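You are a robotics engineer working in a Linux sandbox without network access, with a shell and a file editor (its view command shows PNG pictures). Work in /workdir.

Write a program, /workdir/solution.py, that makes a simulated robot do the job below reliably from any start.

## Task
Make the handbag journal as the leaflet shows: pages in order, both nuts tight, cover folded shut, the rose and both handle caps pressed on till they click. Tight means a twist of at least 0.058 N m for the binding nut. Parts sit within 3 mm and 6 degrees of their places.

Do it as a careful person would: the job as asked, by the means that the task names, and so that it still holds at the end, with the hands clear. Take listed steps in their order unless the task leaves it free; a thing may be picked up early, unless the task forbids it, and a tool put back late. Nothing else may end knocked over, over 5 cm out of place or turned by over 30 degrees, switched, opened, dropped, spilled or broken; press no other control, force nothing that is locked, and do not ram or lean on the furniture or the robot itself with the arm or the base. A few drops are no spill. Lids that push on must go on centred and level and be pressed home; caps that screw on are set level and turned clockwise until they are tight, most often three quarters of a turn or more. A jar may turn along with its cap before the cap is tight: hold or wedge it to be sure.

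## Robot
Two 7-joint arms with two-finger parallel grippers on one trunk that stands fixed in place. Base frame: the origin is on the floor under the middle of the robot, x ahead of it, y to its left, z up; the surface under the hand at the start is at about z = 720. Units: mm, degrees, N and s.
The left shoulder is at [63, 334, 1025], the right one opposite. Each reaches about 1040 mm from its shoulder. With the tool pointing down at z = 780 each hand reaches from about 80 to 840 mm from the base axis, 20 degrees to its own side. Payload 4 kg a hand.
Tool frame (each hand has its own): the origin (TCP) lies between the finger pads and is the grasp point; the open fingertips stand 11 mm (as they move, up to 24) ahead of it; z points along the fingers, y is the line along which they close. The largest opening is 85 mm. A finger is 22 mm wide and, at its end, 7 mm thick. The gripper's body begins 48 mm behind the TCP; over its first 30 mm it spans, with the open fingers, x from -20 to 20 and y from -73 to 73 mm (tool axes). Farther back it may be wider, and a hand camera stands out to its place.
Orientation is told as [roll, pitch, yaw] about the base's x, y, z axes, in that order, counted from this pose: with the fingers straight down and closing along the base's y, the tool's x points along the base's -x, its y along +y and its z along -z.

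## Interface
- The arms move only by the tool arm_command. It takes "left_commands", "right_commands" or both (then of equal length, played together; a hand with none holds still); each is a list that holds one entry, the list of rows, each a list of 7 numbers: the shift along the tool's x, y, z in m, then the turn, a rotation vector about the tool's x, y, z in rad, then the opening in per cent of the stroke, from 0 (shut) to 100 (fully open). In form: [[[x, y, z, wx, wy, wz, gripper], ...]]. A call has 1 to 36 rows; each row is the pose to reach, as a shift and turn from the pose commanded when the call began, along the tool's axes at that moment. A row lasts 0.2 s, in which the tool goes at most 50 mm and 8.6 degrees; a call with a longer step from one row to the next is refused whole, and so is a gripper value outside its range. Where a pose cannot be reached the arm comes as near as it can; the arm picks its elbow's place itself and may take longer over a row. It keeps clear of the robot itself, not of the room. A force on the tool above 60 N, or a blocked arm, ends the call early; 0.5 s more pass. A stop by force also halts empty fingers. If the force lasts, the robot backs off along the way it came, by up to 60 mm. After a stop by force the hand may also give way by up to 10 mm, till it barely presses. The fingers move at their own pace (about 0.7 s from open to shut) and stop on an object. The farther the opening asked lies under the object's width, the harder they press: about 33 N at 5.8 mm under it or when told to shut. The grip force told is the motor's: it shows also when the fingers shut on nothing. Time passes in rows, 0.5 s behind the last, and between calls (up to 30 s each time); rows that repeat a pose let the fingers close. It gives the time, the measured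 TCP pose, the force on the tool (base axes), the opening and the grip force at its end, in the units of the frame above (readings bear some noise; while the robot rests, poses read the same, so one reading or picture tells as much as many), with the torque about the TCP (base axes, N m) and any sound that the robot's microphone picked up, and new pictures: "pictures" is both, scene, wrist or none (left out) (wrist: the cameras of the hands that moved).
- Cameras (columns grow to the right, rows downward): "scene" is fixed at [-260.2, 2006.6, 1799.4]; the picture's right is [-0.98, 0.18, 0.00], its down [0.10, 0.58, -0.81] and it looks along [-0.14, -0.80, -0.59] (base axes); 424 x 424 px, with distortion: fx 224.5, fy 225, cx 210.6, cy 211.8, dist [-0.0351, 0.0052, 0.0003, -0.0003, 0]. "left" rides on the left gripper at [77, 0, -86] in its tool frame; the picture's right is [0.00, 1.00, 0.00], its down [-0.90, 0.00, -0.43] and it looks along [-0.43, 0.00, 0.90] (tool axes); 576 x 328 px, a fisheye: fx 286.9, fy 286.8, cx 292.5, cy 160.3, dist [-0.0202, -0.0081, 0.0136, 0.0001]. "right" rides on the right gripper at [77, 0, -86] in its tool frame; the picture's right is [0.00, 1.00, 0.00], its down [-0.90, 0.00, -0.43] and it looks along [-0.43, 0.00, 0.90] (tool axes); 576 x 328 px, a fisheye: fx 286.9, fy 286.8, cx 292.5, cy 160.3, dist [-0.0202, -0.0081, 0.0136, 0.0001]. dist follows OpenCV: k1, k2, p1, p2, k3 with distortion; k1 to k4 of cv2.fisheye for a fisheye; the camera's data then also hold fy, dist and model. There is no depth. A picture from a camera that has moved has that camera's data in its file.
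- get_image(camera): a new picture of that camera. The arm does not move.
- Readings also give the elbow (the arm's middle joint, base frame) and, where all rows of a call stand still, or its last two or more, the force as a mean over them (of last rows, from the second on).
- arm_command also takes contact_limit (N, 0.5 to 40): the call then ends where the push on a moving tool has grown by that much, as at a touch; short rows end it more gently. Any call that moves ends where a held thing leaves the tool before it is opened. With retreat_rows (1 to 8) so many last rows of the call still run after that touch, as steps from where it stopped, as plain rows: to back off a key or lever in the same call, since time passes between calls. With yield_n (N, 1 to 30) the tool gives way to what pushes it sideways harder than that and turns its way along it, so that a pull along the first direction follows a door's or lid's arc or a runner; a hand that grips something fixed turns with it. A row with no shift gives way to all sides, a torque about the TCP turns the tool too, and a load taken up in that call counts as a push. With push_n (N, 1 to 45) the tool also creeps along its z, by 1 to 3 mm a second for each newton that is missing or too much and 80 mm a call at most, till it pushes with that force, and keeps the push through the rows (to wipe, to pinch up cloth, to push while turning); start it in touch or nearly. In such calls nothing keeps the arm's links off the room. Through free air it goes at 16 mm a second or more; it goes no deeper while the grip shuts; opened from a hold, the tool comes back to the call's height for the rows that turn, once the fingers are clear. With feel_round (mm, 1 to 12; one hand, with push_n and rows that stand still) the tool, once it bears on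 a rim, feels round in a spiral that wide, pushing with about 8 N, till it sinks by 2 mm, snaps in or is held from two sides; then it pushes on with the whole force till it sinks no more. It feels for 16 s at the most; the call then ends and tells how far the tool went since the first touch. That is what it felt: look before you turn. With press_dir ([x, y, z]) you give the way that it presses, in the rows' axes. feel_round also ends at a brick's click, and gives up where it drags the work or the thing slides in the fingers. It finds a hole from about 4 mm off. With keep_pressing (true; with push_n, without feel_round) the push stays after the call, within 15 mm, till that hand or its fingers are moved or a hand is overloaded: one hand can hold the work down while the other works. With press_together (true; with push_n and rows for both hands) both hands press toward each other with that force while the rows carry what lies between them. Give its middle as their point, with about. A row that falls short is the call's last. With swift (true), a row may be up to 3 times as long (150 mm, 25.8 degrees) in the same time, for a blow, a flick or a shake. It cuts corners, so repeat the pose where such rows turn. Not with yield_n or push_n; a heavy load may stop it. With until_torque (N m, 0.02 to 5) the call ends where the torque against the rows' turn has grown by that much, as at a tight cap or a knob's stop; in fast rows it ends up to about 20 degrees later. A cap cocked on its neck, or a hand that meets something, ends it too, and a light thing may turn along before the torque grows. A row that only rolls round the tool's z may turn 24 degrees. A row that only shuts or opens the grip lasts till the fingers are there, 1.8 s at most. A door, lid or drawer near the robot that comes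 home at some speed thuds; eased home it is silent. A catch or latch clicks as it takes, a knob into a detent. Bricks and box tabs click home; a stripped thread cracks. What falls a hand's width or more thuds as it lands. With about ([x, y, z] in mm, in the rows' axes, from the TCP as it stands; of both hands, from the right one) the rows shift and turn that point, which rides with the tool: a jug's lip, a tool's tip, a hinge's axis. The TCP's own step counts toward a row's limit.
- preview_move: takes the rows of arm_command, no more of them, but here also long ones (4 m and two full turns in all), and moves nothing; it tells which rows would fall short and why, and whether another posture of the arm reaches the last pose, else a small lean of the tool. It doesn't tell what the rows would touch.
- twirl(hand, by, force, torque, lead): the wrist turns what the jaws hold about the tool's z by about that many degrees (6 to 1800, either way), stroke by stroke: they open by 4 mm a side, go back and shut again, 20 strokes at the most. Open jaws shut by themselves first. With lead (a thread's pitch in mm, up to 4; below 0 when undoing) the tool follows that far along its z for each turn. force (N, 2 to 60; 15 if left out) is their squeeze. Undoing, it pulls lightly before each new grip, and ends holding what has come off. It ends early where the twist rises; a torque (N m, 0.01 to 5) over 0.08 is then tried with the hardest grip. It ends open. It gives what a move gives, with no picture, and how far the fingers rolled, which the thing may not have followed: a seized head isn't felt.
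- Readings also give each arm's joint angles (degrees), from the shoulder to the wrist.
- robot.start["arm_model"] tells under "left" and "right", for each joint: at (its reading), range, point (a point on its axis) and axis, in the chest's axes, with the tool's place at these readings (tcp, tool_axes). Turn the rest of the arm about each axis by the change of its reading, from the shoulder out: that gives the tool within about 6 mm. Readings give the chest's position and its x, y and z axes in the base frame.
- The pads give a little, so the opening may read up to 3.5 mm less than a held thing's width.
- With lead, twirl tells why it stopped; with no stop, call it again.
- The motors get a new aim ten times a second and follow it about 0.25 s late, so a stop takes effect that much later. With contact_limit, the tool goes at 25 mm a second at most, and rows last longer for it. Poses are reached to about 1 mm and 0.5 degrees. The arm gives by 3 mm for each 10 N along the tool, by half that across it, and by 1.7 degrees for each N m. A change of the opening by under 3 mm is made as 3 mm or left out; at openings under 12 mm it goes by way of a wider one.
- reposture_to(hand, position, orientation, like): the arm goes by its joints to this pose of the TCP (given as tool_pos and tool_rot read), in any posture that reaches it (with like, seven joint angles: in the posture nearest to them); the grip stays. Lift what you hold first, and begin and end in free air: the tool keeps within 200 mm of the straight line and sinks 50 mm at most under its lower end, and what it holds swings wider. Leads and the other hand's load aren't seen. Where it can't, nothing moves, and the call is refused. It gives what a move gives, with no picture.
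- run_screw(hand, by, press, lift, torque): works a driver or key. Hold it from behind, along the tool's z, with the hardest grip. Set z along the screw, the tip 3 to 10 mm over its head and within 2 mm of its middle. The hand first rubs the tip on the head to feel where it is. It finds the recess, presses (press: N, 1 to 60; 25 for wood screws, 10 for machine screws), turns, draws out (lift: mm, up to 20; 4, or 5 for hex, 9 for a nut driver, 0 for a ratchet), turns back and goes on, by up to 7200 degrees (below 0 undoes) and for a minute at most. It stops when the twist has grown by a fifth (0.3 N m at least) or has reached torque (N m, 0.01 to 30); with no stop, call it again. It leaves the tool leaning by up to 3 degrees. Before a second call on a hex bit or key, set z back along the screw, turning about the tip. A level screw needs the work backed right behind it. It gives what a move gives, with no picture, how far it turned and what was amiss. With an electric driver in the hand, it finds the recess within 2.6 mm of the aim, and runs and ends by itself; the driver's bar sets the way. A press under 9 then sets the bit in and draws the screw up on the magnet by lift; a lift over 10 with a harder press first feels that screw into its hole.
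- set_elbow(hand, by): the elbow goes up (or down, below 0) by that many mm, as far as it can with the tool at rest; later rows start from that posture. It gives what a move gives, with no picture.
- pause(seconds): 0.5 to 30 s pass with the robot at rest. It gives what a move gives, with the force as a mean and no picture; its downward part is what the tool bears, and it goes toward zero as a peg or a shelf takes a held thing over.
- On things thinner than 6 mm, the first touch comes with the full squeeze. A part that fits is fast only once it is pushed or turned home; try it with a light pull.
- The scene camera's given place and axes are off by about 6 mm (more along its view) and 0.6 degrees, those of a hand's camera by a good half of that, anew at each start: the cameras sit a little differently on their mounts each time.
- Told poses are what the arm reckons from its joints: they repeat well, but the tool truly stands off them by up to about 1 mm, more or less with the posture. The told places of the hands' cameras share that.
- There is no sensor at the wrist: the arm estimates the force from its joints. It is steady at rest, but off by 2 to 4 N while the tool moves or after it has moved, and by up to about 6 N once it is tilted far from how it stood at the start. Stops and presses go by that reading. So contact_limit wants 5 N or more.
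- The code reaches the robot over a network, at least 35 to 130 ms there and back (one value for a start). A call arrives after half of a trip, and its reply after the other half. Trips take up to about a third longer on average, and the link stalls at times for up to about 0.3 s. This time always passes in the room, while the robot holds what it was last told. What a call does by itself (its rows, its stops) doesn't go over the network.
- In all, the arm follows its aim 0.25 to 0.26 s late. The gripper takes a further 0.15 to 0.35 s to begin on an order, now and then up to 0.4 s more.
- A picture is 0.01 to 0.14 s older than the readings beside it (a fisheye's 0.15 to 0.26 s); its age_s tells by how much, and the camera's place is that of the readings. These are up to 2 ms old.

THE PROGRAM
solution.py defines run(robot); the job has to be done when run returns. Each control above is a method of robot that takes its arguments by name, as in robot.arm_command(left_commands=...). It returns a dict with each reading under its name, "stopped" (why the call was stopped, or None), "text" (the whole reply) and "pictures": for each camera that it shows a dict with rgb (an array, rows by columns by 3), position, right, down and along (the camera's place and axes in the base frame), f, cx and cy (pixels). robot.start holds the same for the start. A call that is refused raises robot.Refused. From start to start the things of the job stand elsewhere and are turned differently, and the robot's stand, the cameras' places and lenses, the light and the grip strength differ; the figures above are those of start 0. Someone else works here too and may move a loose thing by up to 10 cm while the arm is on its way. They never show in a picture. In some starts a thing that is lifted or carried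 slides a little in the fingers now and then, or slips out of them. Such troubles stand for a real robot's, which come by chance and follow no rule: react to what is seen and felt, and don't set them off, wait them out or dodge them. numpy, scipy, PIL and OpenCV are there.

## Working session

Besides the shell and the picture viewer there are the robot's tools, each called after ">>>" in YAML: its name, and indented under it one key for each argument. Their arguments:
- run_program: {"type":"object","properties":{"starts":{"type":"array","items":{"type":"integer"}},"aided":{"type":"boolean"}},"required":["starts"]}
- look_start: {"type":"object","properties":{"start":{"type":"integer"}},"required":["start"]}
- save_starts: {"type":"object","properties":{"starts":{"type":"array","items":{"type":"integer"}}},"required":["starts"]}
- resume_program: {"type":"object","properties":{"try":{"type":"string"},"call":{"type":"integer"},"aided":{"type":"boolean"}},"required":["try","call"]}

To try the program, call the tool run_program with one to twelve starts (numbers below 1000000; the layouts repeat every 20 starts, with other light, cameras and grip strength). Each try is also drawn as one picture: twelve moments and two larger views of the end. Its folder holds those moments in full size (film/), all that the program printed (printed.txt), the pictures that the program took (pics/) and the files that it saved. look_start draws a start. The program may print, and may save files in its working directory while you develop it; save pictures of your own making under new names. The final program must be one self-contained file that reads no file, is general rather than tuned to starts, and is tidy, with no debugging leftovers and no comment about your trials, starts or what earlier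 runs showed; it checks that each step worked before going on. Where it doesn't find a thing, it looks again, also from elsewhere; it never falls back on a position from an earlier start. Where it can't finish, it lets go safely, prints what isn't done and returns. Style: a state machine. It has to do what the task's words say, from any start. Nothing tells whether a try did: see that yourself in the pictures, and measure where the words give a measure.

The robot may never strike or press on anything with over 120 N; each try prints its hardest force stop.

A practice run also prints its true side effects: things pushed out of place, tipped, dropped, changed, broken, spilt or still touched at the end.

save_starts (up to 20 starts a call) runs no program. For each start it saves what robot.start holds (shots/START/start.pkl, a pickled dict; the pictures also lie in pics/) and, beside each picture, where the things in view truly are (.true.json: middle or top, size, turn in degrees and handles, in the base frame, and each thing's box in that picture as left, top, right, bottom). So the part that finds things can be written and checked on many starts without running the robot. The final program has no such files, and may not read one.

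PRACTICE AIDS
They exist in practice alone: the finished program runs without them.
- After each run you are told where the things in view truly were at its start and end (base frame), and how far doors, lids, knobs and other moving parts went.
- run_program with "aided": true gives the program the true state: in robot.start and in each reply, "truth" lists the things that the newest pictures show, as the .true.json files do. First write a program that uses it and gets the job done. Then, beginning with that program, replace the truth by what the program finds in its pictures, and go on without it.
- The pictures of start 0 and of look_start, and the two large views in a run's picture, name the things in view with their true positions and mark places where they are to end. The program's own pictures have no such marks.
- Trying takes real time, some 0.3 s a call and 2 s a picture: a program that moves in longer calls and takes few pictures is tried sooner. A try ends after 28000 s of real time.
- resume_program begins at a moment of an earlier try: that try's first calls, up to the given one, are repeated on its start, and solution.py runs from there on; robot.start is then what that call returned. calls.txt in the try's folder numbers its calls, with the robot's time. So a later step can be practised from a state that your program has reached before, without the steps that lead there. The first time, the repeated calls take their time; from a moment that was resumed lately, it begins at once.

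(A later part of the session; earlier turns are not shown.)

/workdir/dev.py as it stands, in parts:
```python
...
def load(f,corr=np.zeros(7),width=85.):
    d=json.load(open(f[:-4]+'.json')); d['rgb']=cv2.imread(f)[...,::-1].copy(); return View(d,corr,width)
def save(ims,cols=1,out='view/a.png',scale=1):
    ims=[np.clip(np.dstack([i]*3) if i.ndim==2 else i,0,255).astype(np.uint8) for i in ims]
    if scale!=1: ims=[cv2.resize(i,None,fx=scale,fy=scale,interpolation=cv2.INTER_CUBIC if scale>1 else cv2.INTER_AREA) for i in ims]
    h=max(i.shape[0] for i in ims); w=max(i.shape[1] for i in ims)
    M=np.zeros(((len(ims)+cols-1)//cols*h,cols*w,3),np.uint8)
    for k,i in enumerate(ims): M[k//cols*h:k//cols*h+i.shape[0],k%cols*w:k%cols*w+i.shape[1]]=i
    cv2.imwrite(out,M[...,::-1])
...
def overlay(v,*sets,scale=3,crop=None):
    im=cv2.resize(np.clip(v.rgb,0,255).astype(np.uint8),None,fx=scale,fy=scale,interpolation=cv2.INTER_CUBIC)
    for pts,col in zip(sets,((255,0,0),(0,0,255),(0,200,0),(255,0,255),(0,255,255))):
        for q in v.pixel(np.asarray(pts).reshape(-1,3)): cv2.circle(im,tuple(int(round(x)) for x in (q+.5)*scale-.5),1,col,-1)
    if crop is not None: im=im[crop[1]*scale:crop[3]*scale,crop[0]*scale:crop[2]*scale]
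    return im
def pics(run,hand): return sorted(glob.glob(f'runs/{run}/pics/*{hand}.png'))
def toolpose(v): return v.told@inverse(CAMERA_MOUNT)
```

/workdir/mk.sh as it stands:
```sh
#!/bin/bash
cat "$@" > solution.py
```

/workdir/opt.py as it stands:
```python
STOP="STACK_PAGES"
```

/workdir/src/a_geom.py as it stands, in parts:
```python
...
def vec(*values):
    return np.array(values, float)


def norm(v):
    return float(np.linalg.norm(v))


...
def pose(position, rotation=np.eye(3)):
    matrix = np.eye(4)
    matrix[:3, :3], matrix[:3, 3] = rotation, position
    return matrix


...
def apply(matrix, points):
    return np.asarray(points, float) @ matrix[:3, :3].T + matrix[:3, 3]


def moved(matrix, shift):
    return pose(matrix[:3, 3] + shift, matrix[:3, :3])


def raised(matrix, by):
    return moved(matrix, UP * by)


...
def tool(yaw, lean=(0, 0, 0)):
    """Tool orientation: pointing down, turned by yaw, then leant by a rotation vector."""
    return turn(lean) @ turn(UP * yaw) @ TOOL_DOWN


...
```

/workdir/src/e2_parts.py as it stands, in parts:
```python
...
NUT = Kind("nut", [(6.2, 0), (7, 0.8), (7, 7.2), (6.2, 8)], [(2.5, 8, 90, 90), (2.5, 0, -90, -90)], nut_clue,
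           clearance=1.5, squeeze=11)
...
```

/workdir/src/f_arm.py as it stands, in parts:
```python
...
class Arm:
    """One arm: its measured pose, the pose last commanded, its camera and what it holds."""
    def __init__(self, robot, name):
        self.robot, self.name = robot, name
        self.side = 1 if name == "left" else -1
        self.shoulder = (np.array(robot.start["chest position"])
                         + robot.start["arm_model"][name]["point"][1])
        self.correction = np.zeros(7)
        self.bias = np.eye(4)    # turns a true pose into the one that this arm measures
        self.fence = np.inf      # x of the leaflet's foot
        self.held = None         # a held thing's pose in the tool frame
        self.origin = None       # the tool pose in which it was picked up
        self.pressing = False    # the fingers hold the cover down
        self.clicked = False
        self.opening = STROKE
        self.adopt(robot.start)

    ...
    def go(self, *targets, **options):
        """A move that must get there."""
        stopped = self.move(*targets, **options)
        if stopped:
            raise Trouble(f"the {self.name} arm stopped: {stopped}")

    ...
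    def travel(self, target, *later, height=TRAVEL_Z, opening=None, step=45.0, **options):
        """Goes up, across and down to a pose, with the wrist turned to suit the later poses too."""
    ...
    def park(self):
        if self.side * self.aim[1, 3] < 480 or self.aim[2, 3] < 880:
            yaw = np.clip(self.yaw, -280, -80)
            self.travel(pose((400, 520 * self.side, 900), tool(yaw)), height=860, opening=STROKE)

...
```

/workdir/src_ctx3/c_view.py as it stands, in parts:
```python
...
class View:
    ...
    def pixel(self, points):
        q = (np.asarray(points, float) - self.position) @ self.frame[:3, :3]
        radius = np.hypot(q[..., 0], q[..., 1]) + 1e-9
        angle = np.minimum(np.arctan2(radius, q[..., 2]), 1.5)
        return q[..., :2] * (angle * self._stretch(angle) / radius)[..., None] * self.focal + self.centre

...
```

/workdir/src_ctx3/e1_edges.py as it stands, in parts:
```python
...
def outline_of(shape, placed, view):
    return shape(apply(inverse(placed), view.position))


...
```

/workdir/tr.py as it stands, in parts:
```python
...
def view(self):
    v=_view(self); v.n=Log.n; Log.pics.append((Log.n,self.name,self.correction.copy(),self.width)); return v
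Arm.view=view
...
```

```bash
cd /workdir; echo 'SKIP=("STACK_PAGES","TIGHTEN_NUTS","FOLD_FRONT","FOLD_FLAP")' > opt.py; ./mk.sh src/[a-z]*.py tr.py opt.py
```

```text
(no output)
```

>>> run_program:
  starts: [6,11,16,18]

```text
start 6: the program ran to its end; ended at 339 s after 195 calls; force stops 0; side effects: none; picture: runs/019_start6/film.png
truly, at the start (base frame, mm): journal cover middle [512.0, 49.0, 753.0], turned -90.0 degrees; board page middle [347.0, 70.0, 735.0], turned -90.0 degrees; board page middle [347.0, -115.0, 735.0], turned -90.0 degrees; board page middle [347.0, 255.0, 735.0], turned -90.0 degrees; board page middle [347.0, -22.0, 735.0], turned -90.0 degrees; board page middle [347.0, 163.0, 735.0], turned -90.0 degrees; bead handle middle [492.0, -233.0, 738.0], turned -90.0 degrees; binding nut middle [339.0, 335.0, 730.0], turned 73.0 degrees; binding nut middle [590.0, 316.0, 730.0], turned -96.0 degrees; rose button middle [308.0, 392.0, 732.0], turned 0.0 degrees; handle cap middle [263.0, -363.0, 726.0], turned -38.0 degrees; handle cap middle [294.0, -292.0, 732.0], turned 83.0 degrees; journal cover flap middle [512.0, -58.0, 735.0], turned to -0.0 degrees (shut 90.0, open 0.0); journal cover top strip middle [512.0, -16.0, 735.0], turned to -0.0 degrees (shut 90.0, open 0.0); journal cover front panel middle [512.0, 172.0, 735.0], turned to -0.0 degrees (shut 90.0, open 0.0); handle rest middle [492.0, -246.0, 730.0], turned -90.0 degrees
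truly, at the end (base frame, mm): journal cover middle [512.0, 49.0, 753.0], turned -90.0 degrees; board page middle [347.0, 70.0, 735.0], turned -90.0 degrees; board page middle [347.0, -115.0, 735.0], turned -90.0 degrees; board page middle [347.0, 255.0, 735.0], turned -90.0 degrees; board page middle [347.0, -22.0, 735.0], turned -90.0 degrees; board page middle [347.0, 163.0, 735.0], turned -90.0 degrees; bead handle middle [492.0, -233.0, 738.0], turned -90.0 degrees; binding nut middle [337.0, 326.0, 730.0], turned 83.0 degrees; handle cap middle [294.0, -292.0, 732.0], turned 83.0 degrees; handle rest middle [492.0, -246.0, 730.0], turned -90.0 degrees; journal cover front panel middle [512.0, 172.0, 735.0], turned to -0.0 degrees (shut 90.0, open 0.0)
truly, parts that move: journal cover flap turns from 90 (shut) to 0 (open) degrees: -0 at the start, -0 to -0 on the way, -0 at the end; journal cover top strip turns from 90 (shut) to 0 (open) degrees: -0 at the start, -0 to -0 on the way, 0 at the end; journal cover front panel turns from 90 (shut) to 0 (open) degrees: -0 at the start, -0 to -0 on the way, -0 at the end; journal cover spine turns from 90 (shut) to 0 (open) degrees: 0 at the start, 0 to 0 on the way, 0 at the end
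SURVEY@0 SEAT_COVE@2 CALIBRATE@3 SEAT_COVE@30 CALIBRATE@31 SET_NUTS@31 Trouble while setting the nuts on their posts: the nut has slid in the fingers
SET_NUTS@58 Trouble while setting the nuts on their posts: the nut has slid in the fingers
SET_NUTS@85 Trouble while setting the nuts on their posts: the nut has slid in the fingers
SET_NUTS@111 Trouble while setting the nuts on their posts: the nut has slid in the fingers
SET_NUTS@137 Trouble while setting the nuts on their posts: the nut has slid in the fingers
SET_NUTS@164 Trouble while setting the nuts on their posts: the nut has slid in the fingers
Not done: setting the nuts on their posts, tightening the nuts, making room to fold, folding the front panel, folding the flap, pressing the rose on, laying the handle on its pins, pressing the caps on
end 195 338.9 real 295

start 11: the program ran to its end; ended at 206 s after 87 calls; force stops 0; side effects: none; picture: runs/019_start11/film.png
truly, at the start (base frame, mm): journal cover middle [552.0, 64.0, 749.0], turned 71.0 degrees; board page middle [386.0, -105.0, 735.0], turned -88.0 degrees; board page middle [392.0, -290.0, 735.0], turned -88.0 degrees; board page middle [381.0, 80.0, 735.0], turned -88.0 degrees; board page middle [389.0, -197.0, 735.0], turned -88.0 degrees; board page middle [384.0, -12.0, 735.0], turned -88.0 degrees; bead handle middle [545.0, -259.0, 736.0], turned 145.0 degrees; binding nut middle [478.0, 222.0, 730.0], turned 143.0 degrees; binding nut middle [592.0, 230.0, 730.0], turned -149.0 degrees; rose button middle [377.0, 251.0, 732.0], turned 136.0 degrees; handle cap middle [357.0, -437.0, 732.0], turned -165.0 degrees; handle cap middle [314.0, -392.0, 726.0], turned -94.0 degrees; pressing block middle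 [551.0, -104.0, 730.0], turned -88.0 degrees; journal cover front panel middle [511.0, -53.0, 738.0], turned to -0.5 degrees (shut 90.0, open 0.0); project board middle [481.0, -102.0, 723.0], turned -88.0 degrees; journal cover spine middle [531.0, 3.0, 735.0], turned to 0.0 degrees (shut 90.0, open 0.0)
truly, at the end (base frame, mm): journal cover middle [552.0, 64.0, 749.0], turned 71.0 degrees; board page middle [386.0, -105.0, 735.0], turned -88.0 degrees; board page middle [392.0, -290.0, 735.0], turned -88.0 degrees; board page middle [381.0, 80.0, 735.0], turned -88.0 degrees; board page middle [389.0, -197.0, 735.0], turned -88.0 degrees; board page middle [384.0, -12.0, 735.0], turned -88.0 degrees; bead handle middle [545.0, -259.0, 736.0], turned 145.0 degrees; binding nut middle [478.0, 222.0, 730.0], turned 143.0 degrees; binding nut middle [592.0, 230.0, 730.0], turned -149.0 degrees; handle cap middle [357.0, -437.0, 732.0], turned -165.0 degrees; handle cap middle [314.0, -392.0, 726.0], turned -94.0 degrees; handle rest middle [540.0, -417.0, 730.0], turned -88.0 degrees; journal cover flap middle [587.0, 164.0, 728.0], turned to 1.2 degrees (shut 90.0, open 0.0); page rest middle [387.0, -109.0, 730.0], turned -88.0 degrees
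truly, parts that move: journal cover front panel turns from 90 (shut) to 0 (open) degrees: -0.5 at the start, -0.5 to -0.5 on the way, -0.5 at the end; journal cover spine turns from 90 (shut) to 0 (open) degrees: 0 at the start, 0 to 0 on the way, 0 at the end; journal cover flap turns from 90 (shut) to 0 (open) degrees: 1.3 at the start, 1.2 to 1.3 on the way, 1.2 at the end; journal cover top strip turns from 90 (shut) to 0 (open) degrees: 2.8 at the start, 2.6 to 2.8 on the way, 2.6 at the end
SURVEY@0 SEAT_COVE@4 Trouble while laying the cover on the block: the fingers met something before they were round the part
SEAT_COVE@16 Trouble while laying the cover on the block: the fingers met something before they were round the part
SEAT_COVE@30 Trouble while laying the cover on the block: the fingers met something before they were round the part
SEAT_COVE@44 Trouble while laying the cover on the block: the fingers met something before they were round the part
SEAT_COVE@58 Trouble while laying the cover on the block: the fingers met something before they were round the part
SEAT_COVE@71 Trouble while laying the cover on the block: the fingers met something before they were round the part
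Not done: laying the cover on the block, measuring the cameras against the cover, stacking the pages, setting the nuts on their posts, tightening the nuts, making room to fold, folding the front panel, folding the flap, pressing the rose on, laying the handle on its pins, pressing the caps on
end 87 206.1 real 159

start 16: the program ran to its end; ended at 717 s after 355 calls; force stops 0; side effects: none; picture: runs/019_start16/film.png
truly, at the start (base frame, mm): journal cover middle [601.0, 44.0, 753.0], turned -88.0 degrees; board page middle [435.0, 60.0, 735.0], turned -88.0 degrees; board page middle [442.0, -125.0, 735.0], turned -88.0 degrees; board page middle [429.0, 245.0, 735.0], turned -88.0 degrees; board page middle [439.0, -33.0, 735.0], turned -88.0 degrees; board page middle [432.0, 152.0, 735.0], turned -88.0 degrees; bead handle middle [672.0, -263.0, 733.0], turned 130.0 degrees; binding nut middle [350.0, 351.0, 727.0], turned 85.0 degrees; binding nut middle [591.0, 284.0, 730.0], turned -130.0 degrees; rose button middle [414.0, 415.0, 732.0], turned -163.0 degrees; handle cap middle [516.0, -88.0, 732.0], turned -79.0 degrees; handle cap middle [384.0, -270.0, 732.0], turned 47.0 degrees; journal cover front panel middle [597.0, 167.0, 735.0], turned to -0.0 degrees (shut 90.0, open 0.0); journal cover spine middle [599.0, 108.0, 735.0], turned to 0.0 degrees (shut 90.0, open 0.0); page rest middle [436.0, 56.0, 730.0], turned -88.0 degrees; project board middle [530.0, 63.0, 723.0], turned -88.0 degrees
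truly, at the end (base frame, mm): journal cover middle [602.0, 44.0, 753.0], turned -88.0 degrees; board page middle [435.0, 60.0, 735.0], turned -88.0 degrees; board page middle [442.0, -125.0, 735.0], turned -88.0 degrees; board page middle [429.0, 245.0, 735.0], turned -88.0 degrees; board page middle [439.0, -33.0, 735.0], turned -88.0 degrees; board page middle [432.0, 152.0, 735.0], turned -88.0 degrees; bead handle middle [672.0, -263.0, 733.0], turned 130.0 degrees; binding nut middle [350.0, 351.0, 727.0], turned 85.0 degrees; rose button middle [414.0, 415.0, 732.0], turned -163.0 degrees; handle cap middle [516.0, -88.0, 732.0], turned -79.0 degrees; handle cap middle [384.0, -270.0, 732.0], turned 47.0 degrees; handle rest middle [591.0, -251.0, 730.0], turned -88.0 degrees; journal cover front panel middle [597.0, 167.0, 735.0], turned to -0.0 degrees (shut 90.0, open 0.0)
truly, parts that move: journal cover front panel turns from 90 (shut) to 0 (open) degrees: -0 at the start, -0 to -0 on the way, -0 at the end; journal cover spine turns from 90 (shut) to 0 (open) degrees: 0 at the start, 0 to 0 on the way, 0 at the end; journal cover top strip turns from 90 (shut) to 0 (open) degrees: -0 at the start, -0 to -0 on the way, 0 at the end; journal cover flap turns from 90 (shut) to 0 (open) degrees: -0 at the start, -0 to -0 on the way, -0 at the end
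SURVEY@0 SEAT_COVE@3 CALIBRATE@4 SEAT_COVE@31 CALIBRATE@32 SET_NUTS@32 SET_NUTS@68 Trouble while setting the nuts on their posts: no loose nut was found
SET_NUTS@166 Trouble while setting the nuts on their posts: the fingers met something before they were round the part
SET_NUTS@263 Trouble while setting the nuts on their posts: the fingers met something before they were round the part
SET_NUTS@285 Trouble while setting the nuts on their posts: the fingers met something before they were round the part
SET_NUTS@307 Trouble while setting the nuts on their posts: the fingers met something before they were round the part
SET_NUTS@329 Trouble while setting the nuts on their posts: the fingers met something before they were round the part
Not done: setting the nuts on their posts, tightening the nuts, making room to fold, folding the front panel, folding the flap, pressing the rose on, laying the handle on its pins, pressing the caps on
end 355 717.2 real 562

start 18: the program ran to its end; ended at 428 s after 236 calls; force stops 0; side effects: none; picture: runs/019_start18/film.png
truly, at the start (base frame, mm): journal cover middle [635.0, 137.0, 753.0], turned 108.0 degrees; board page middle [480.0, 30.0, 735.0], turned -90.0 degrees; board page middle [480.0, -155.0, 735.0], turned -90.0 degrees; board page middle [480.0, 215.0, 735.0], turned -90.0 degrees; board page middle [480.0, -63.0, 735.0], turned -90.0 degrees; board page middle [480.0, 122.0, 735.0], turned -90.0 degrees; bead handle middle [667.0, -220.0, 735.0], turned 136.0 degrees; binding nut middle [611.0, 369.0, 730.0], turned 34.0 degrees; binding nut middle [695.0, 314.0, 730.0], turned -58.0 degrees; rose button middle [515.0, 373.0, 732.0], turned -138.0 degrees; handle cap middle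 [540.0, -217.0, 732.0], turned 176.0 degrees; handle cap middle [513.0, -370.0, 726.0], turned -175.0 degrees; journal cover flap middle [602.0, 239.0, 734.0], turned to -0.0 degrees (shut 90.0, open 0.0); journal cover top strip middle [615.0, 199.0, 735.0], turned to -0.1 degrees (shut 90.0, open 0.0); page rest middle [480.0, 26.0, 730.0], turned -90.0 degrees; handle rest middle [625.0, -286.0, 730.0], turned -90.0 degrees
truly, at the end (base frame, mm): journal cover middle [646.0, 4.0, 753.0], turned -90.0 degrees; board page middle [480.0, 30.0, 735.0], turned -90.0 degrees; board page middle [480.0, -155.0, 735.0], turned -90.0 degrees; board page middle [480.0, 215.0, 735.0], turned -90.0 degrees; board page middle [480.0, -63.0, 735.0], turned -90.0 degrees; board page middle [480.0, 122.0, 735.0], turned -90.0 degrees; bead handle middle [667.0, -220.0, 735.0], turned 136.0 degrees; binding nut middle [606.0, 368.0, 730.0], turned 38.0 degrees; handle cap middle [540.0, -217.0, 732.0], turned 176.0 degrees; handle cap middle [513.0, -370.0, 726.0], turned -175.0 degrees; handle rest middle [625.0, -286.0, 730.0], turned -90.0 degrees
truly, parts that move: journal cover flap turns from 90 (shut) to 0 (open) degrees: -0 at the start, -0 to -0 on the way, -0 at the end; journal cover top strip turns from 90 (shut) to 0 (open) degrees: -0.1 at the start, -0.1 to 0.5 on the way, 0.5 at the end; journal cover spine turns from 90 (shut) to 0 (open) degrees: -0.1 at the start, -0.1 to -0 on the way, 0 at the end; journal cover front panel turns from 90 (shut) to 0 (open) degrees: -0 at the start, -0 to -0 on the way, -0 at the end
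SURVEY@0 SEAT_COVE@3 SEAT_COVE@29 CALIBRATE@31 SEAT_COVE@58 CALIBRATE@59 SET_NUTS@59 Trouble while setting the nuts on their posts: the nut has slid in the fingers
SET_NUTS@99 Trouble while setting the nuts on their posts: the nut has slid in the fingers
SET_NUTS@126 Trouble while setting the nuts on their posts: the nut has slid in the fingers
SET_NUTS@153 Trouble while setting the nuts on their posts: the nut has slid in the fingers
SET_NUTS@180 Trouble while setting the nuts on their posts: the nut has slid in the fingers
SET_NUTS@207 Trouble while setting the nuts on their posts: the nut has slid in the fingers
Not done: setting the nuts on their posts, tightening the nuts, making room to fold, folding the front panel, folding the flap, pressing the rose on, laying the handle on its pins, pressing the caps on
end 236 428.0 real 366
```

```bash
cd /workdir; sed -n 1,48p runs/019_start6/log.txt | cut -c1-250; echo; sed -n 1,26p runs/019_start11/log.txt | cut -c1-250
```

```text
[0 0s] == SURVEY real 0
[0 0s]    spot_cover V -> [([511.1, 182.3, 734.0], -90.0, 0.0), 0.41]
[0 0s]    spot_cover V -> [([510.4, 42.7, 734.0], 90.0, 0.0), 0.94]
[2 13s]    spot_cover V2 -> [([512.2, 48.1, 734.0], 90.0, 0.0), 0.95]
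[2 13s]    fit_cover ['V2'] ([512.2, 48.1, 734.0], 90.0, 0.0) -> ([513.7, 48.0, 737.0], 90.0, 0.2)
[2 13s]    spot_block V2 -> [([512.7, 64.1, 734.0], 90.0, 0.0), 0.54]
[2 13s] == SEAT_COVER real 15
[3 16s]    spot_cover V3 -> [([513.4, 46.9, 734.0], 90.0, 0.0), 0.96]
[3 16s]    fit_cover ['V3'] ([513.4, 46.9, 734.0], 90.0, 0.0) -> ([513.7, 47.9, 736.8], 90.0, 0.2)
[3 16s] == CALIBRATE real 20
[14 44s]    right touch ([513.7, 57.9, 753.6], 0.0, 180.0) -> True ([513.6, 57.9, 758.8], 0.1, 179.8) w 0.0 F [1.1, -0.3, 1.8] q [50, 56, 19, 72, -20, 54, -26]
[15 45s]    calibrate -> [[-0.87, 0.64, -4.59, -0.23, 0.54, -0.08, 0.07], ([512.1, 46.9, 734.7], 90.0, 0.1)]
[27 72s]    left touch ([513.7, 57.9, 753.6], 0.0, 180.0) -> True ([513.9, 58.5, 758.8], -0.2, 179.7) w 0.0 F [-0.6, 0.5, -0.2] q [37, 49, 12, 88, -13, 43, -20]
[28 74s]    calibrate -> [[0.73, 0.07, 2.71, 0.03, -0.42, -0.04, -0.02], ([512.5, 48.3, 734.7], 89.9, 0.2)]
[30 77s]    spot_cover V30 -> [([513.4, 49.5, 734.0], 90.0, 0.0), 1.0]
[30 77s]    fit_cover ['V30'] ([513.4, 49.5, 734.0], 90.0, 0.0) -> ([512.5, 48.9, 734.2], 89.9, 0.2)
[30 77s]    spot_block V30 -> [([512.4, 66.0, 734.0], 90.0, 0.0), 0.63]
[30 77s] == SEAT_COVER real 66
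[31 80s]    spot_cover V31 -> [([511.9, 48.4, 734.0], 90.0, 0.0), 1.01]
[31 80s]    fit_cover ['V31'] ([511.9, 48.4, 734.0], 90.0, 0.0) -> ([512.4, 48.8, 734.5], 89.9, 0.2)
[31 80s] == CALIBRATE real 70
[31 80s] == SET_NUTS real 70
[32 85s]    leads nut V32 [(1.21, 339, 334), (0.95, 310, 176), (0.92, 382, 176), (0.59, 339, 247), (0.52, 361, 191), (0.43, 317, 191)]
[37 93s]    fit_part ['V34', 'V37'] nut [340.16, 334.16, 732.0] -> [([340.0, 334.1, 725.6], 0.0, 0.0), 0.51]
[40 100s]    locate ['V40'] ([340.0, 334.1, 725.6], -165.0, 0.0) -> [([339.7, 334.1, 725.6], -165.0, 0.0), 0.46]
[40 100s]    fit_edges ['V40', 'V34', 'V37'] -> [([339.9, 334.2, 725.8], -165.0, 0.0), 0.92]
[45 106s]    left touch ([339.9, 334.2, 750.8], 15.0, 180.0) -> False ([339.6, 334.6, 750.4], 15.0, 179.5) w 30.1 F [0.9, 0.5, 0.7] q [4, 34, 6, 137, -24, 9, 11]
[50 112s]    left grip 11 -> None ([339.5, 334.3, 751.6], 15.0, 179.6) w 13.6 F [0.1, 0.5, -0.2] q [4, 34, 6, 137, -24, 9, 11]
[50 112s]    left pick ([339.9, 334.2, 725.8], -165.0, 0.0) ([339.9, 334.2, 751.5], 15.0, 180.0) -> None ([339.5, 334.3, 751.6], 15.0, 179.6) w 13.6 F [0.1, 0.5, -0.2] q [4, 34, 6, 137, -24, 9, 11]
[52 116s]    locate ['V52'] ([477.6, 87.9, 792.1], -120.4, 0.3) -> [([478.1, 86.6, 792.1], -120.4, 0.3), 0.3]
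[52 116s]    fit_edges ['V52'] -> [([478.1, 86.5, 792.1], -120.4, 0.3), 0.91]
[52 116s] XX Trouble the nut has slid in the fingers
[56 124s]    left touch ([339.5, 334.3, 751.6], 15.0, 179.6) -> True ([338.1, 333.7, 751.6], 15.3, 179.4) w 13.6 F [-1.3, -0.6, -0.2] q [5, 34, 8, 137, -28, 9, 14]
[57 125s]    left grip 19.6 -> None ([338.1, 333.7, 751.6], 15.3, 179.4) w 19.5 F [-1.3, -0.8, -0.3] q [5, 34, 8, 137, -28, 9, 14]
[58 126s] == SET_NUTS real 108
[64 136s]    fit_part ['V61', 'V64'] nut [339.4, 332.58, 732.0] -> [([339.0, 332.8, 726.0], 0.0, 0.0), 0.53]
[67 143s]    locate ['V67'] ([339.0, 332.8, 726.0], -165.0, 0.0) -> [([339.0, 333.1, 726.0], -165.0, 0.0), 0.47]
[67 143s]    fit_edges ['V67', 'V61', 'V64'] -> [([339.0, 333.0, 725.8], -165.0, 0.0), 0.84]
[72 149s]    left touch ([339.0, 333.0, 750.8], 15.0, 180.0) -> False ([339.3, 332.7, 750.9], 15.0, 179.9) w 30.4 F [-0.8, -0.1, 0.0] q [4, 34, 7, 138, -28, 8, 14]
[77 154s]    left grip 11 -> None ([339.1, 332.8, 750.9], 15.0, 179.9) w 12.7 F [-1.8, -0.8, -0.6] q [4, 34, 7, 138, -28, 8, 14]
[77 154s]    left pick ([339.0, 333.0, 725.8], -165.0, 0.0) ([339.0, 333.0, 751.6], 15.0, 180.0) -> None ([339.1, 332.8, 750.9], 15.0, 179.9) w 12.7 F [-1.8, -0.8, -0.6] q [4, 34, 7, 138, -28, 8, 14]
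[79 159s]    locate ['V79'] ([476.2, 86.7, 792.0], -120.4, 0.2) -> [([476.9, 84.5, 792.0], -120.4, 0.2), 0.26]
[79 159s]    fit_edges ['V79'] -> [([477.1, 84.5, 792.0], -120.4, 0.2), 0.82]
[79 159s] XX Trouble the nut has slid in the fingers
[83 166s]    left touch ([339.1, 332.8, 750.9], 15.0, 179.9) -> False ([338.8, 333.0, 751.4], 15.2, 179.9) w 12.7 F [-0.1, 0.3, 0.1] q [5, 34, 8, 138, -31, 9, 17]
[84 167s]    left grip 18.7 -> None ([338.9, 333.0, 751.4], 15.2, 179.9) w 18.3 F [-0.1, 0.3, 0.2] q [5, 34, 8, 138, -31, 9, 17]
[85 168s] == SET_NUTS real 141
[91 178s]    fit_part ['V88', 'V91'] nut [338.89, 331.78, 732.0] -> [([338.9, 331.6, 726.5], 0.0, 0.0), 0.54]

[0 0s] == SURVEY real 0
[0 0s]    spot_cover V -> [([547.3, 64.9, 734.0], -108.0, 0.0), 0.88]
[0 0s]    spot_cover V -> [([550.6, 66.0, 734.0], -108.0, 0.0), 0.62]
[2 12s]    spot_cover V2 -> [([553.7, 64.9, 734.0], -110.0, 0.0), 0.75]
[2 12s]    fit_cover ['V2'] ([553.7, 64.9, 734.0], -110.0, 0.0) -> ([551.8, 65.6, 725.8], -109.2, 3.3)
[2 12s]    spot_block V2 -> [([554.2, -97.6, 734.0], 90.8, 0.0), 0.27]
[3 17s]    spot_block V3 -> [([551.3, -99.6, 734.0], 93.0, 0.0), 0.48]
[4 19s]    spot_block V4 -> [([552.5, -99.3, 734.0], 93.0, 0.0), 0.45]
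[4 19s] == SEAT_COVER real 21
[5 21s]    spot_cover V5 -> [([554.0, 65.4, 734.0], -110.0, 0.0), 0.73]
[5 21s]    fit_cover ['V5'] ([554.0, 65.4, 734.0], -110.0, 0.0) -> ([551.6, 65.9, 725.7], -109.2, 3.2)
[7 30s]    spot_handle V7 -> [([585.8, -287.8, 736.0], -34.0, 0.0), 0.82]
[7 30s]    fit_handle ['V7'] ([585.8, -287.8, 736.0], -34.0, 0.0) -> ([583.4, -287.6, 728.2], -34.7, 4.5)
[9 37s]    fit_handle ['V9'] ([583.4, -287.6, 728.2], -34.7, 4.5) -> ([583.5, -281.1, 728.7], -34.7, 3.8)
[14 43s]    right touch ([503.4, -226.6, 752.2], -124.8, 176.2) -> True ([503.7, -227.0, 757.0], -124.9, 176.2) w 28.5 F [0.9, 0.0, -1.0] q [33, 47, 35, 105, -45, 43, -95]
[14 43s] XX Trouble the fingers met something before they were round the part
[15 44s]    right grip 34.5 -> None ([503.7, -227.0, 757.0], -124.9, 176.2) w 34.4 F [1.3, 0.3, -1.9] q [33, 47, 35, 105, -45, 43, -95]
[16 46s] == SEAT_COVER real 41
[19 54s]    spot_cover V19 -> [([553.5, 65.1, 734.0], -110.0, 0.0), 0.75]
[19 54s]    fit_cover ['V19'] ([553.5, 65.1, 734.0], -110.0, 0.0) -> ([551.9, 66.0, 726.0], -109.1, 3.2)
[21 63s]    spot_handle V21 -> [([584.3, -287.1, 736.0], -34.0, 0.0), 0.79]
[21 63s]    fit_handle ['V21'] ([584.3, -287.1, 736.0], -34.0, 0.0) -> ([582.6, -287.1, 729.1], -34.6, 3.9)
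[23 69s]    fit_handle ['V23'] ([582.6, -287.1, 729.1], -34.6, 3.9) -> ([583.5, -281.2, 728.3], -34.8, 3.6)
[28 76s]    right touch ([503.5, -226.6, 751.7], -124.9, 176.4) -> True ([503.4, -226.6, 756.7], -125.0, 176.5) w 28.5 F [0.3, 0.1, -0.2] q [33, 47, 36, 105, -45, 43, -96]
[28 76s] XX Trouble the fingers met something before they were round the part
[29 77s]    right grip 34.5 -> None ([503.3, -226.4, 756.8], -125.0, 176.5) w 34.4 F [0.5, 0.8, -1.1] q [33, 47, 36, 105, -45, 43, -96]
```

```bash
cd /workdir; cat > rl.py <<'E'
from dev import *
import pickle
class Run:
    def __init__(s,name):
        s.dir=f'runs/{name}'; d=pickle.load(open(s.dir+'/snaps.pkl','rb')); s.snaps=d['snaps']; s.pics={n:(h,c,w) for n,h,c,w in d['pics']}
    def __call__(s,n):
        h,c,w=s.pics[n]; return load(f'{s.dir}/pics/{n:03d}_{h}.png',c,w)
    def snap(s,n): return pickle.loads(s.snaps[max(k for k in s.snaps if k<=n)][1])
def crop(v,point,*sets,r=40,scale=5):
    c=v.pixel(point).round().astype(int); c=np.clip(c,[r,r],[576-r,328-r])
    return overlay(v,*sets,scale=scale,crop=(c[0]-r,c[1]-r,c[0]+r,c[1]+r))
def ol(v,shape,p): return apply(p,outline_of(shape,p,v)[:,0])
E
python3 - <<'E'
from rl import *
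r=Run('019_start6'); ims=[]
for n,p in((52,(477.6,87.9,792.1)),(79,(476.2,86.7,792.0))):
    v=r(n); ims+= [crop(v,vec(*p),ol(v,NUT.shape,pose(p))),crop(v,vec(*p))]
v=r(40); p=(339.9,334.2,725.8); ims+= [crop(v,vec(*p),ol(v,NUT.shape,pose(p)))]
r=Run('019_start18'); print(sorted(r.pics)[-12:])
v=r(sorted(r.pics)[-1]); ims+=[crop(v,apply(toolpose(v),(0,0,24)))]
save(ims,3)
E
grep -A1 "locate.*79[0-9]\.[0-9]\]" runs/019_start18/log.txt | cut -c1-200 | head -12; grep "left pick\|left grip 11" runs/019_start18/log.txt | cut -c1-230 | head -6; sed -n 40,54p runs/019_start6/calls.txt | cut -c1-200
```

```text
[93 198s]    locate ['V93'] ([610.3, 42.7, 793.2], -120.3, 0.3) -> [([610.3, 42.7, 793.2], -120.3, 0.3), 0.25]
[93 198s]    fit_edges ['V93'] -> [([610.3, 42.7, 793.2], -120.3, 0.3), 0.86]
--
[120 241s]    locate ['V120'] ([612.6, 42.6, 791.2], -120.4, 0.3) -> [([612.1, 42.9, 791.2], -120.4, 0.3), 0.25]
[120 241s]    fit_edges ['V120'] -> [([612.1, 42.7, 791.2], -120.4, 0.3), 0.88]
--
[147 284s]    locate ['V147'] ([609.5, 42.4, 793.5], -120.7, 0.2) -> [([609.3, 42.4, 793.5], -120.7, 0.2), 0.25]
[147 284s]    fit_edges ['V147'] -> [([609.2, 42.5, 793.5], -120.7, 0.2), 0.91]
--
[174 328s]    locate ['V174'] ([610.2, 42.6, 792.4], -120.6, 0.1) -> [([608.7, 43.4, 792.4], -120.6, 0.1), 0.22]
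[174 328s]    fit_edges ['V174'] -> [([608.7, 43.4, 792.4], -120.6, 0.1), 0.85]
--
[19 50s]    left pick ([638.2, 131.6, 728.9], -71.7, 0.2) ([631.4, 152.4, 765.2], 108.3, 179.8) -> None ([631.3, 152.8, 765.7], 108.4, 179.6) w 4.8 F [2.0, -1.9, 2.4] q [28, 56, 21, 72, -21, 55, -111]
[91 193s]    left grip 11 -> None ([609.9, 368.7, 751.8], 15.0, 179.6) w 13.2 F [0.1, -3.2, 1.2] q [4, 52, 15, 84, -17, 45, 2]
[91 193s]    left pick ([610.0, 369.0, 726.2], -165.0, 0.0) ([610.0, 369.0, 752.0], 15.0, 180.0) -> None ([609.9, 368.7, 751.8], 15.0, 179.6) w 13.2 F [0.1, -3.2, 1.2] q [4, 52, 15, 84, -17, 45, 2]
[118 236s]    left grip 11 -> None ([610.3, 368.4, 751.5], 15.1, 179.7) w 12.8 F [-0.6, -1.1, 2.4] q [4, 52, 14, 84, -16, 45, 1]
[118 236s]    left pick ([609.7, 368.4, 726.0], -165.0, 0.0) ([609.7, 368.4, 751.7], 15.0, 180.0) -> None ([610.3, 368.4, 751.5], 15.1, 179.7) w 12.8 F [-0.6, -1.1, 2.4] q [4, 52, 14, 84, -16, 45, 1]
[145 279s]    left grip 11 -> None ([608.4, 367.9, 751.5], 14.7, 179.6) w 12.8 F [0.5, -0.9, 2.3] q [4, 52, 15, 84, -17, 45, 2]
40 99.5 s arm_command
41 100.7 s arm_command
42 101.9 s arm_command
43 102.9 s arm_command
44 103.9 s arm_command
45 105.7 s arm_command
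46 106.7 s arm_command
47 107.7 s arm_command
48 108.7 s arm_command
49 109.7 s arm_command
50 111.8 s arm_command
51 112.9 s arm_command
52 116.5 s arm_command
53 117.3 s arm_command
54 120.4 s arm_commandTraceback (most recent call last):
  File "<stdin>", line 4, in <module>
  File "/workdir/rl.py", line 7, in __call__
    h,c,w=s.pics[n]; return load(f'{s.dir}/pics/{n:03d}_{h}.png',c,w)
                            ~~~~^^^^^^^^^^^^^^^^^^^^^^^^^^^^^^^^^^^^^
  File "/workdir/dev.py", line 5, in load
    d=json.load(open(f[:-4]+'.json')); d['rgb']=cv2.imread(f)[...,::-1].copy(); return View(d,corr,width)
                ~~~~^^^^^^^^^^^^^^^^
FileNotFoundError: [Errno 2] No such file or directory: 'runs/019_start6/pics/052_left.json'
```

View /workdir/view/a.png

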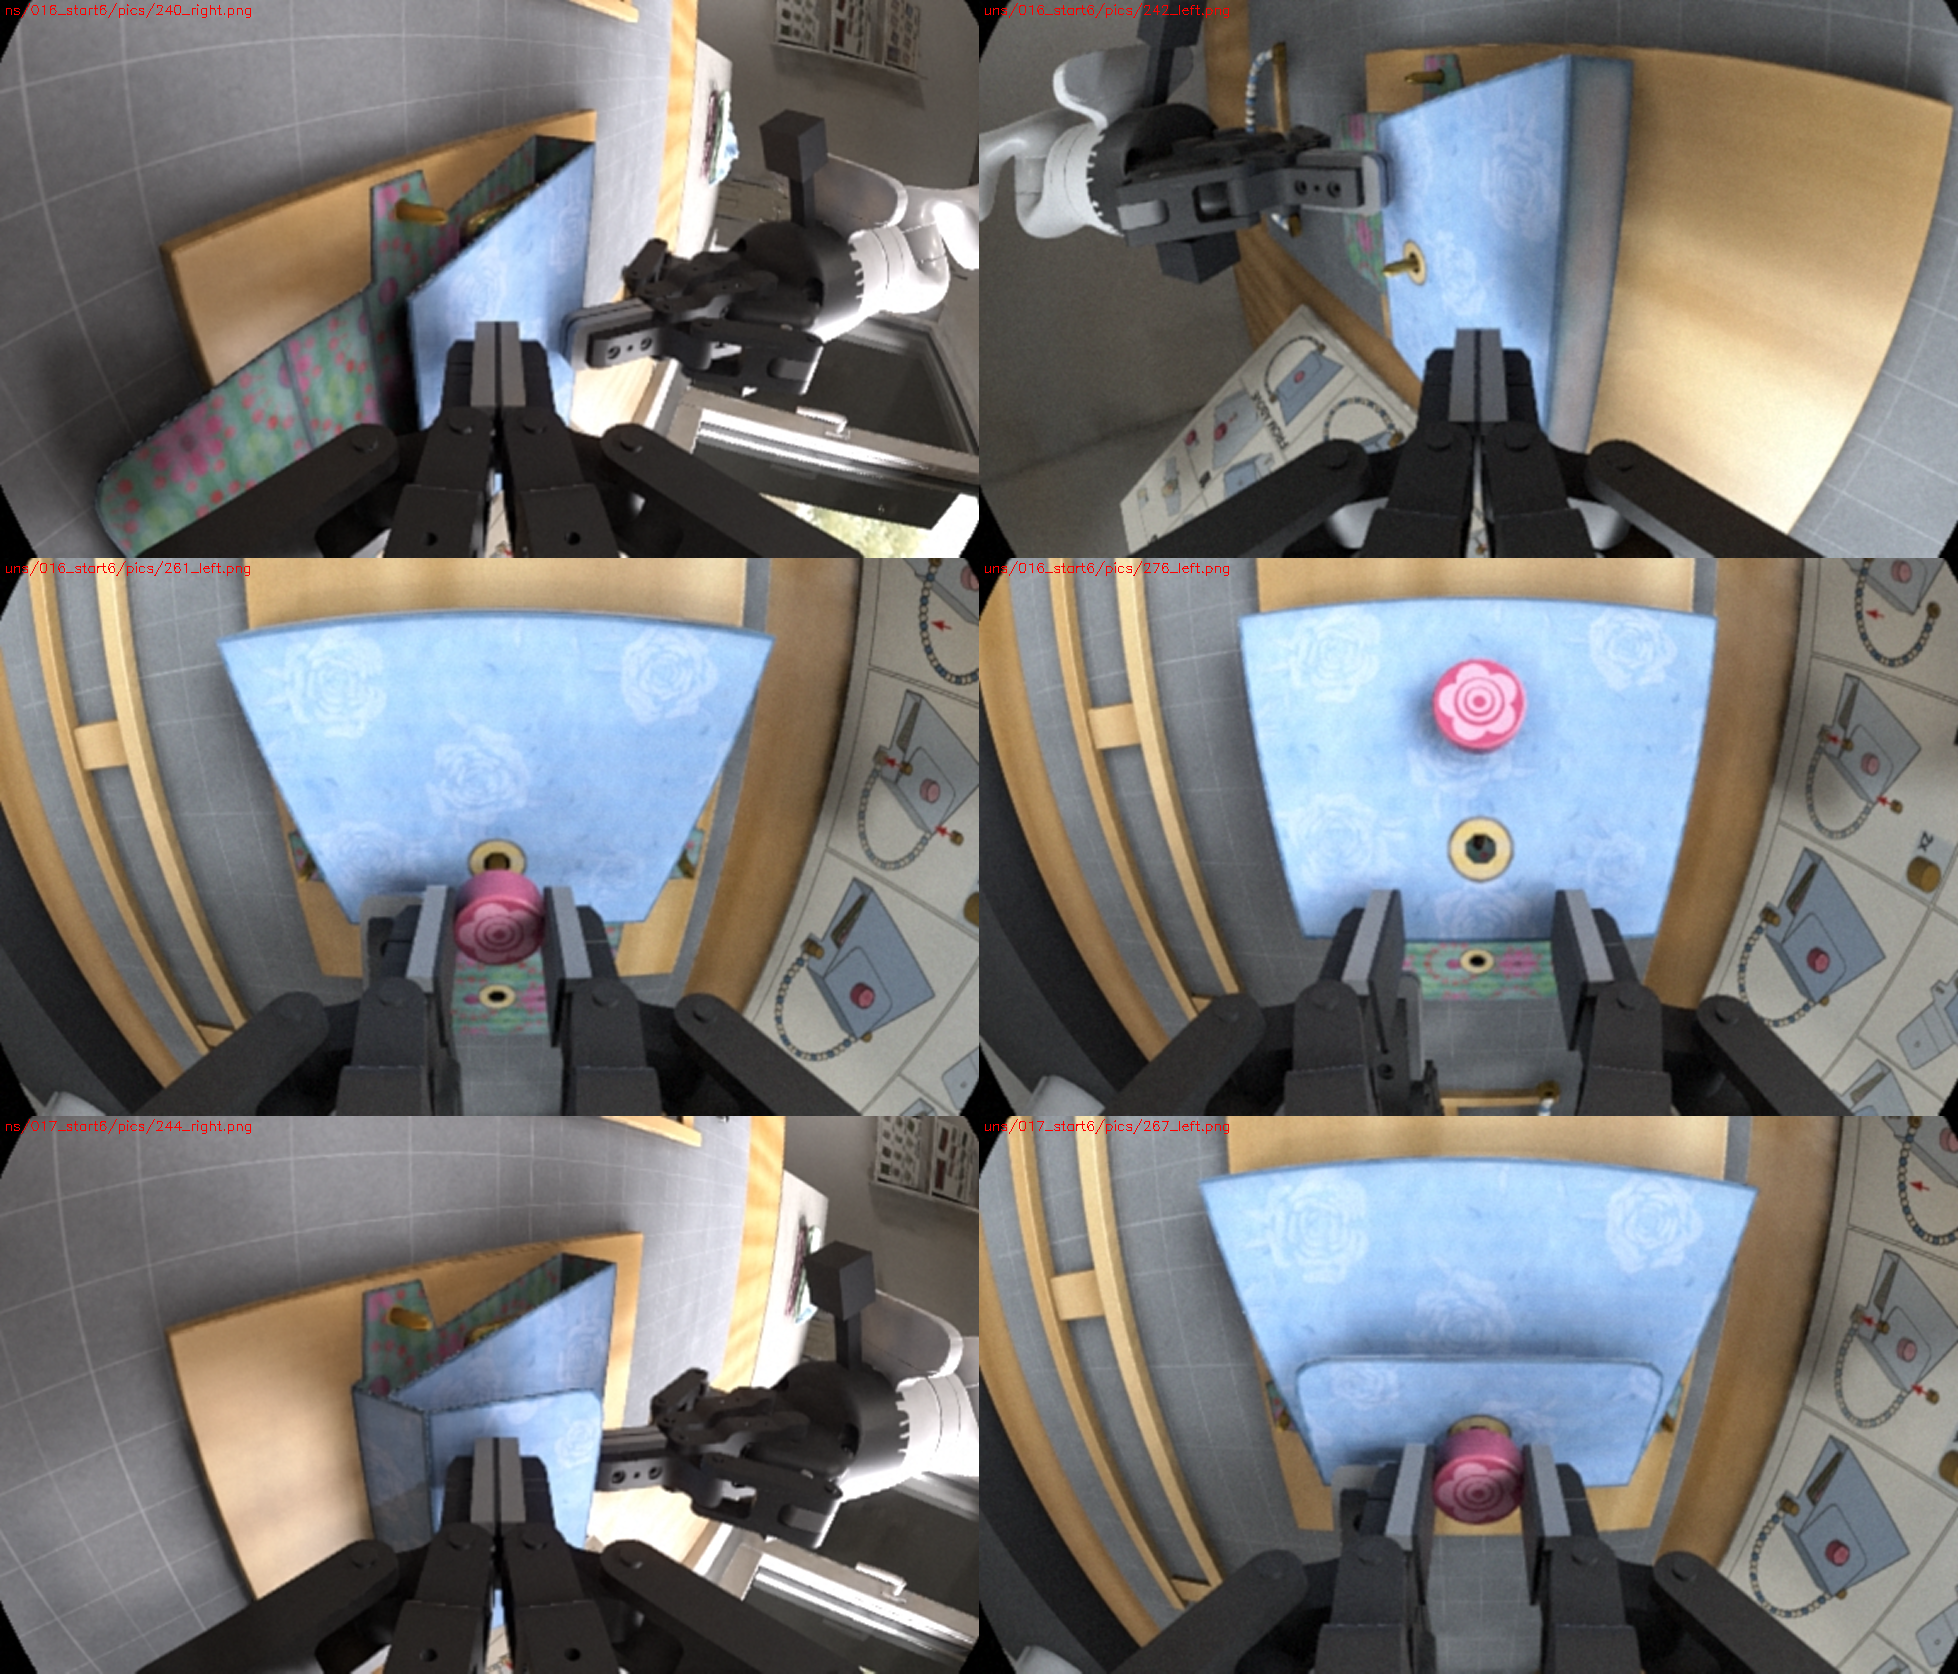

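```bash
cd /workdir; ls runs/019_start6/pics/*.png | xargs -n1 basename | tr '\n' ' ' | cut -c1-600; python3 -c "
import pickle;print([p[0] for p in pickle.load(open('runs/019_start6/snaps.pkl','rb'))['pics']][:30])"
```

```text
000_left.png 000_right.png 000_scene.png 003_left.png 005_left.png 008_right.png 009_right.png 011_right.png 012_right.png 013_right.png 016_right.png 025_left.png 027_left.png 028_left.png 029_left.png 031_left.png 033_left.png 041_left.png 042_left.png 044_left.png 047_left.png 051_left.png 055_left.png 069_left.png 080_left.png 084_left.png 088_left.png 102_left.png 112_left.png 116_left.png 120_left.png 132_left.png 142_left.png 146_left.png 149_left.png 161_left.png 171_left.png 175_left.png 178_left.png 191_left.png 201_left.png 205_left.png 208_left.png 221_left.png 
[2, 3, 5, 6, 7, 8, 9, 11, 18, 19, 20, 21, 22, 24, 30, 31, 32, 34, 37, 40, 52, 61, 64, 67, 79, 88, 91, 94, 105, 114]
```

```bash
cd /workdir; cat > rl.py <<'E'
from dev import *
import pickle
class Run:
    def __init__(s,name):
        s.dir=f'runs/{name}'; d=pickle.load(open(s.dir+'/snaps.pkl','rb')); s.snaps=d['snaps']; s.pics={}
        fs=sorted((f for f in glob.glob(s.dir+'/pics/*t.png') if not f.split('/')[-1].startswith('000')),key=lambda f:int(f.split('/')[-1].split('_')[0])); k=0
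        for n,h,c,w,*pos in d['pics']:
            while pos and norm(np.subtract(json.load(open(fs[k][:-4]+'.json'))['position'],pos[0]))>0.01: k+=1
            s.pics[n]=(fs[k],c,w); k+=1
    def __call__(s,n): return load(*s.pics[n])
    def snap(s,n): return pickle.loads(s.snaps[max(k for k in s.snaps if k<=n)][1])
def crop(v,point,*sets,r=40,scale=5):
    c=v.pixel(point).round().astype(int); c=np.clip(c,[r,r],[576-r,328-r])
    return overlay(v,*sets,scale=scale,crop=(c[0]-r,c[1]-r,c[0]+r,c[1]+r))
def ol(v,shape,p): return apply(p,outline_of(shape,p,v)[:,0])
E
sed -i 's/self.correction.copy(),self.width))/self.correction.copy(),self.width,list(v.picture["position"])))/' tr.py
python3 - <<'E'
from rl import *
r=Run('019_start6'); ims=[]
for n,p in((52,(477.6,87.9,792.1)),(79,(476.2,86.7,792.0))):
    v=r(n); ims+= [crop(v,vec(*p),ol(v,NUT.shape,pose(p))),crop(v,vec(*p))]
v=r(40); p=(339.9,334.2,725.8); ims+= [crop(v,vec(*p),ol(v,NUT.shape,pose(p)))]
r=Run('019_start18')
v=r(sorted(r.pics)[-1]); ims+=[crop(v,apply(toolpose(v),(0,0,24)))]
save(ims,3)
E
```

```text
(no output)
```

View /workdir/view/a.png

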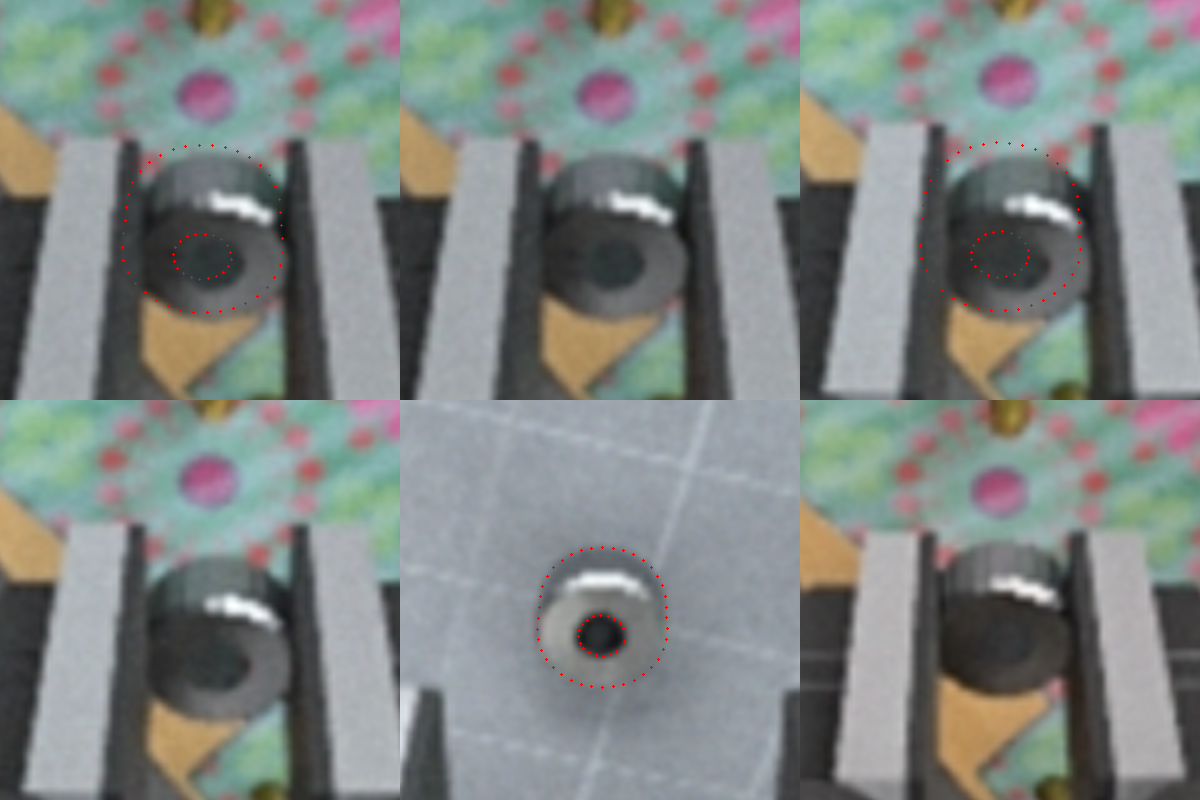

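```bash
cd /workdir; cat > x1.py <<'E'
def run(robot):
    a=Arm(robot,'left'); Arm(robot,'right').park()
    for p in ((340,334,790),(520,60,800)):
        T=pose(p,tool(-165)); a.travel(T,opening=0,rest=3,pictures='wrist'); print('arr',a.pose[:3,3]-T[:3,3])
        for ax in (2,0):
            out=[]
            for d in (0.3,0.6,0.9,1.2,1.5,1.2,0.9,0.6,0.3,0,-0.3,-2,0):
                a.go(moved(T,np.eye(3)[ax]*d),rest=1); out.append((d,*[round(float(x),1) for x in a.pose[:3,3]-T[:3,3]]))
            print(ax,' '.join(str(o).replace(' ','') for o in out))
        out=[]
        for k in range(5):
            a.go(raised(T,12),step=12); a.go(T,step=(2,4,12,1,2)[k],rest=(1,1,1,1,6)[k]); out.append((a.pose[:3,3]-T[:3,3]).round(1).tolist())
        print('down',out)
    for kw,sh in (({'about':[0,1.3,0]},0),({},0.0005)):
        try:
            r=robot.arm_command(left_commands=[[[0,sh*k,0,0,0,0.4*k,0] for k in (1,2,3)]],**kw); print(r['left_tool_pos'],r['left_tool_rot'],r['time_s'])
        except robot.Refused as e: print('refused',e)
E
./mk.sh src/[a-z]*.py x1.py
```

```text
(no output)
```

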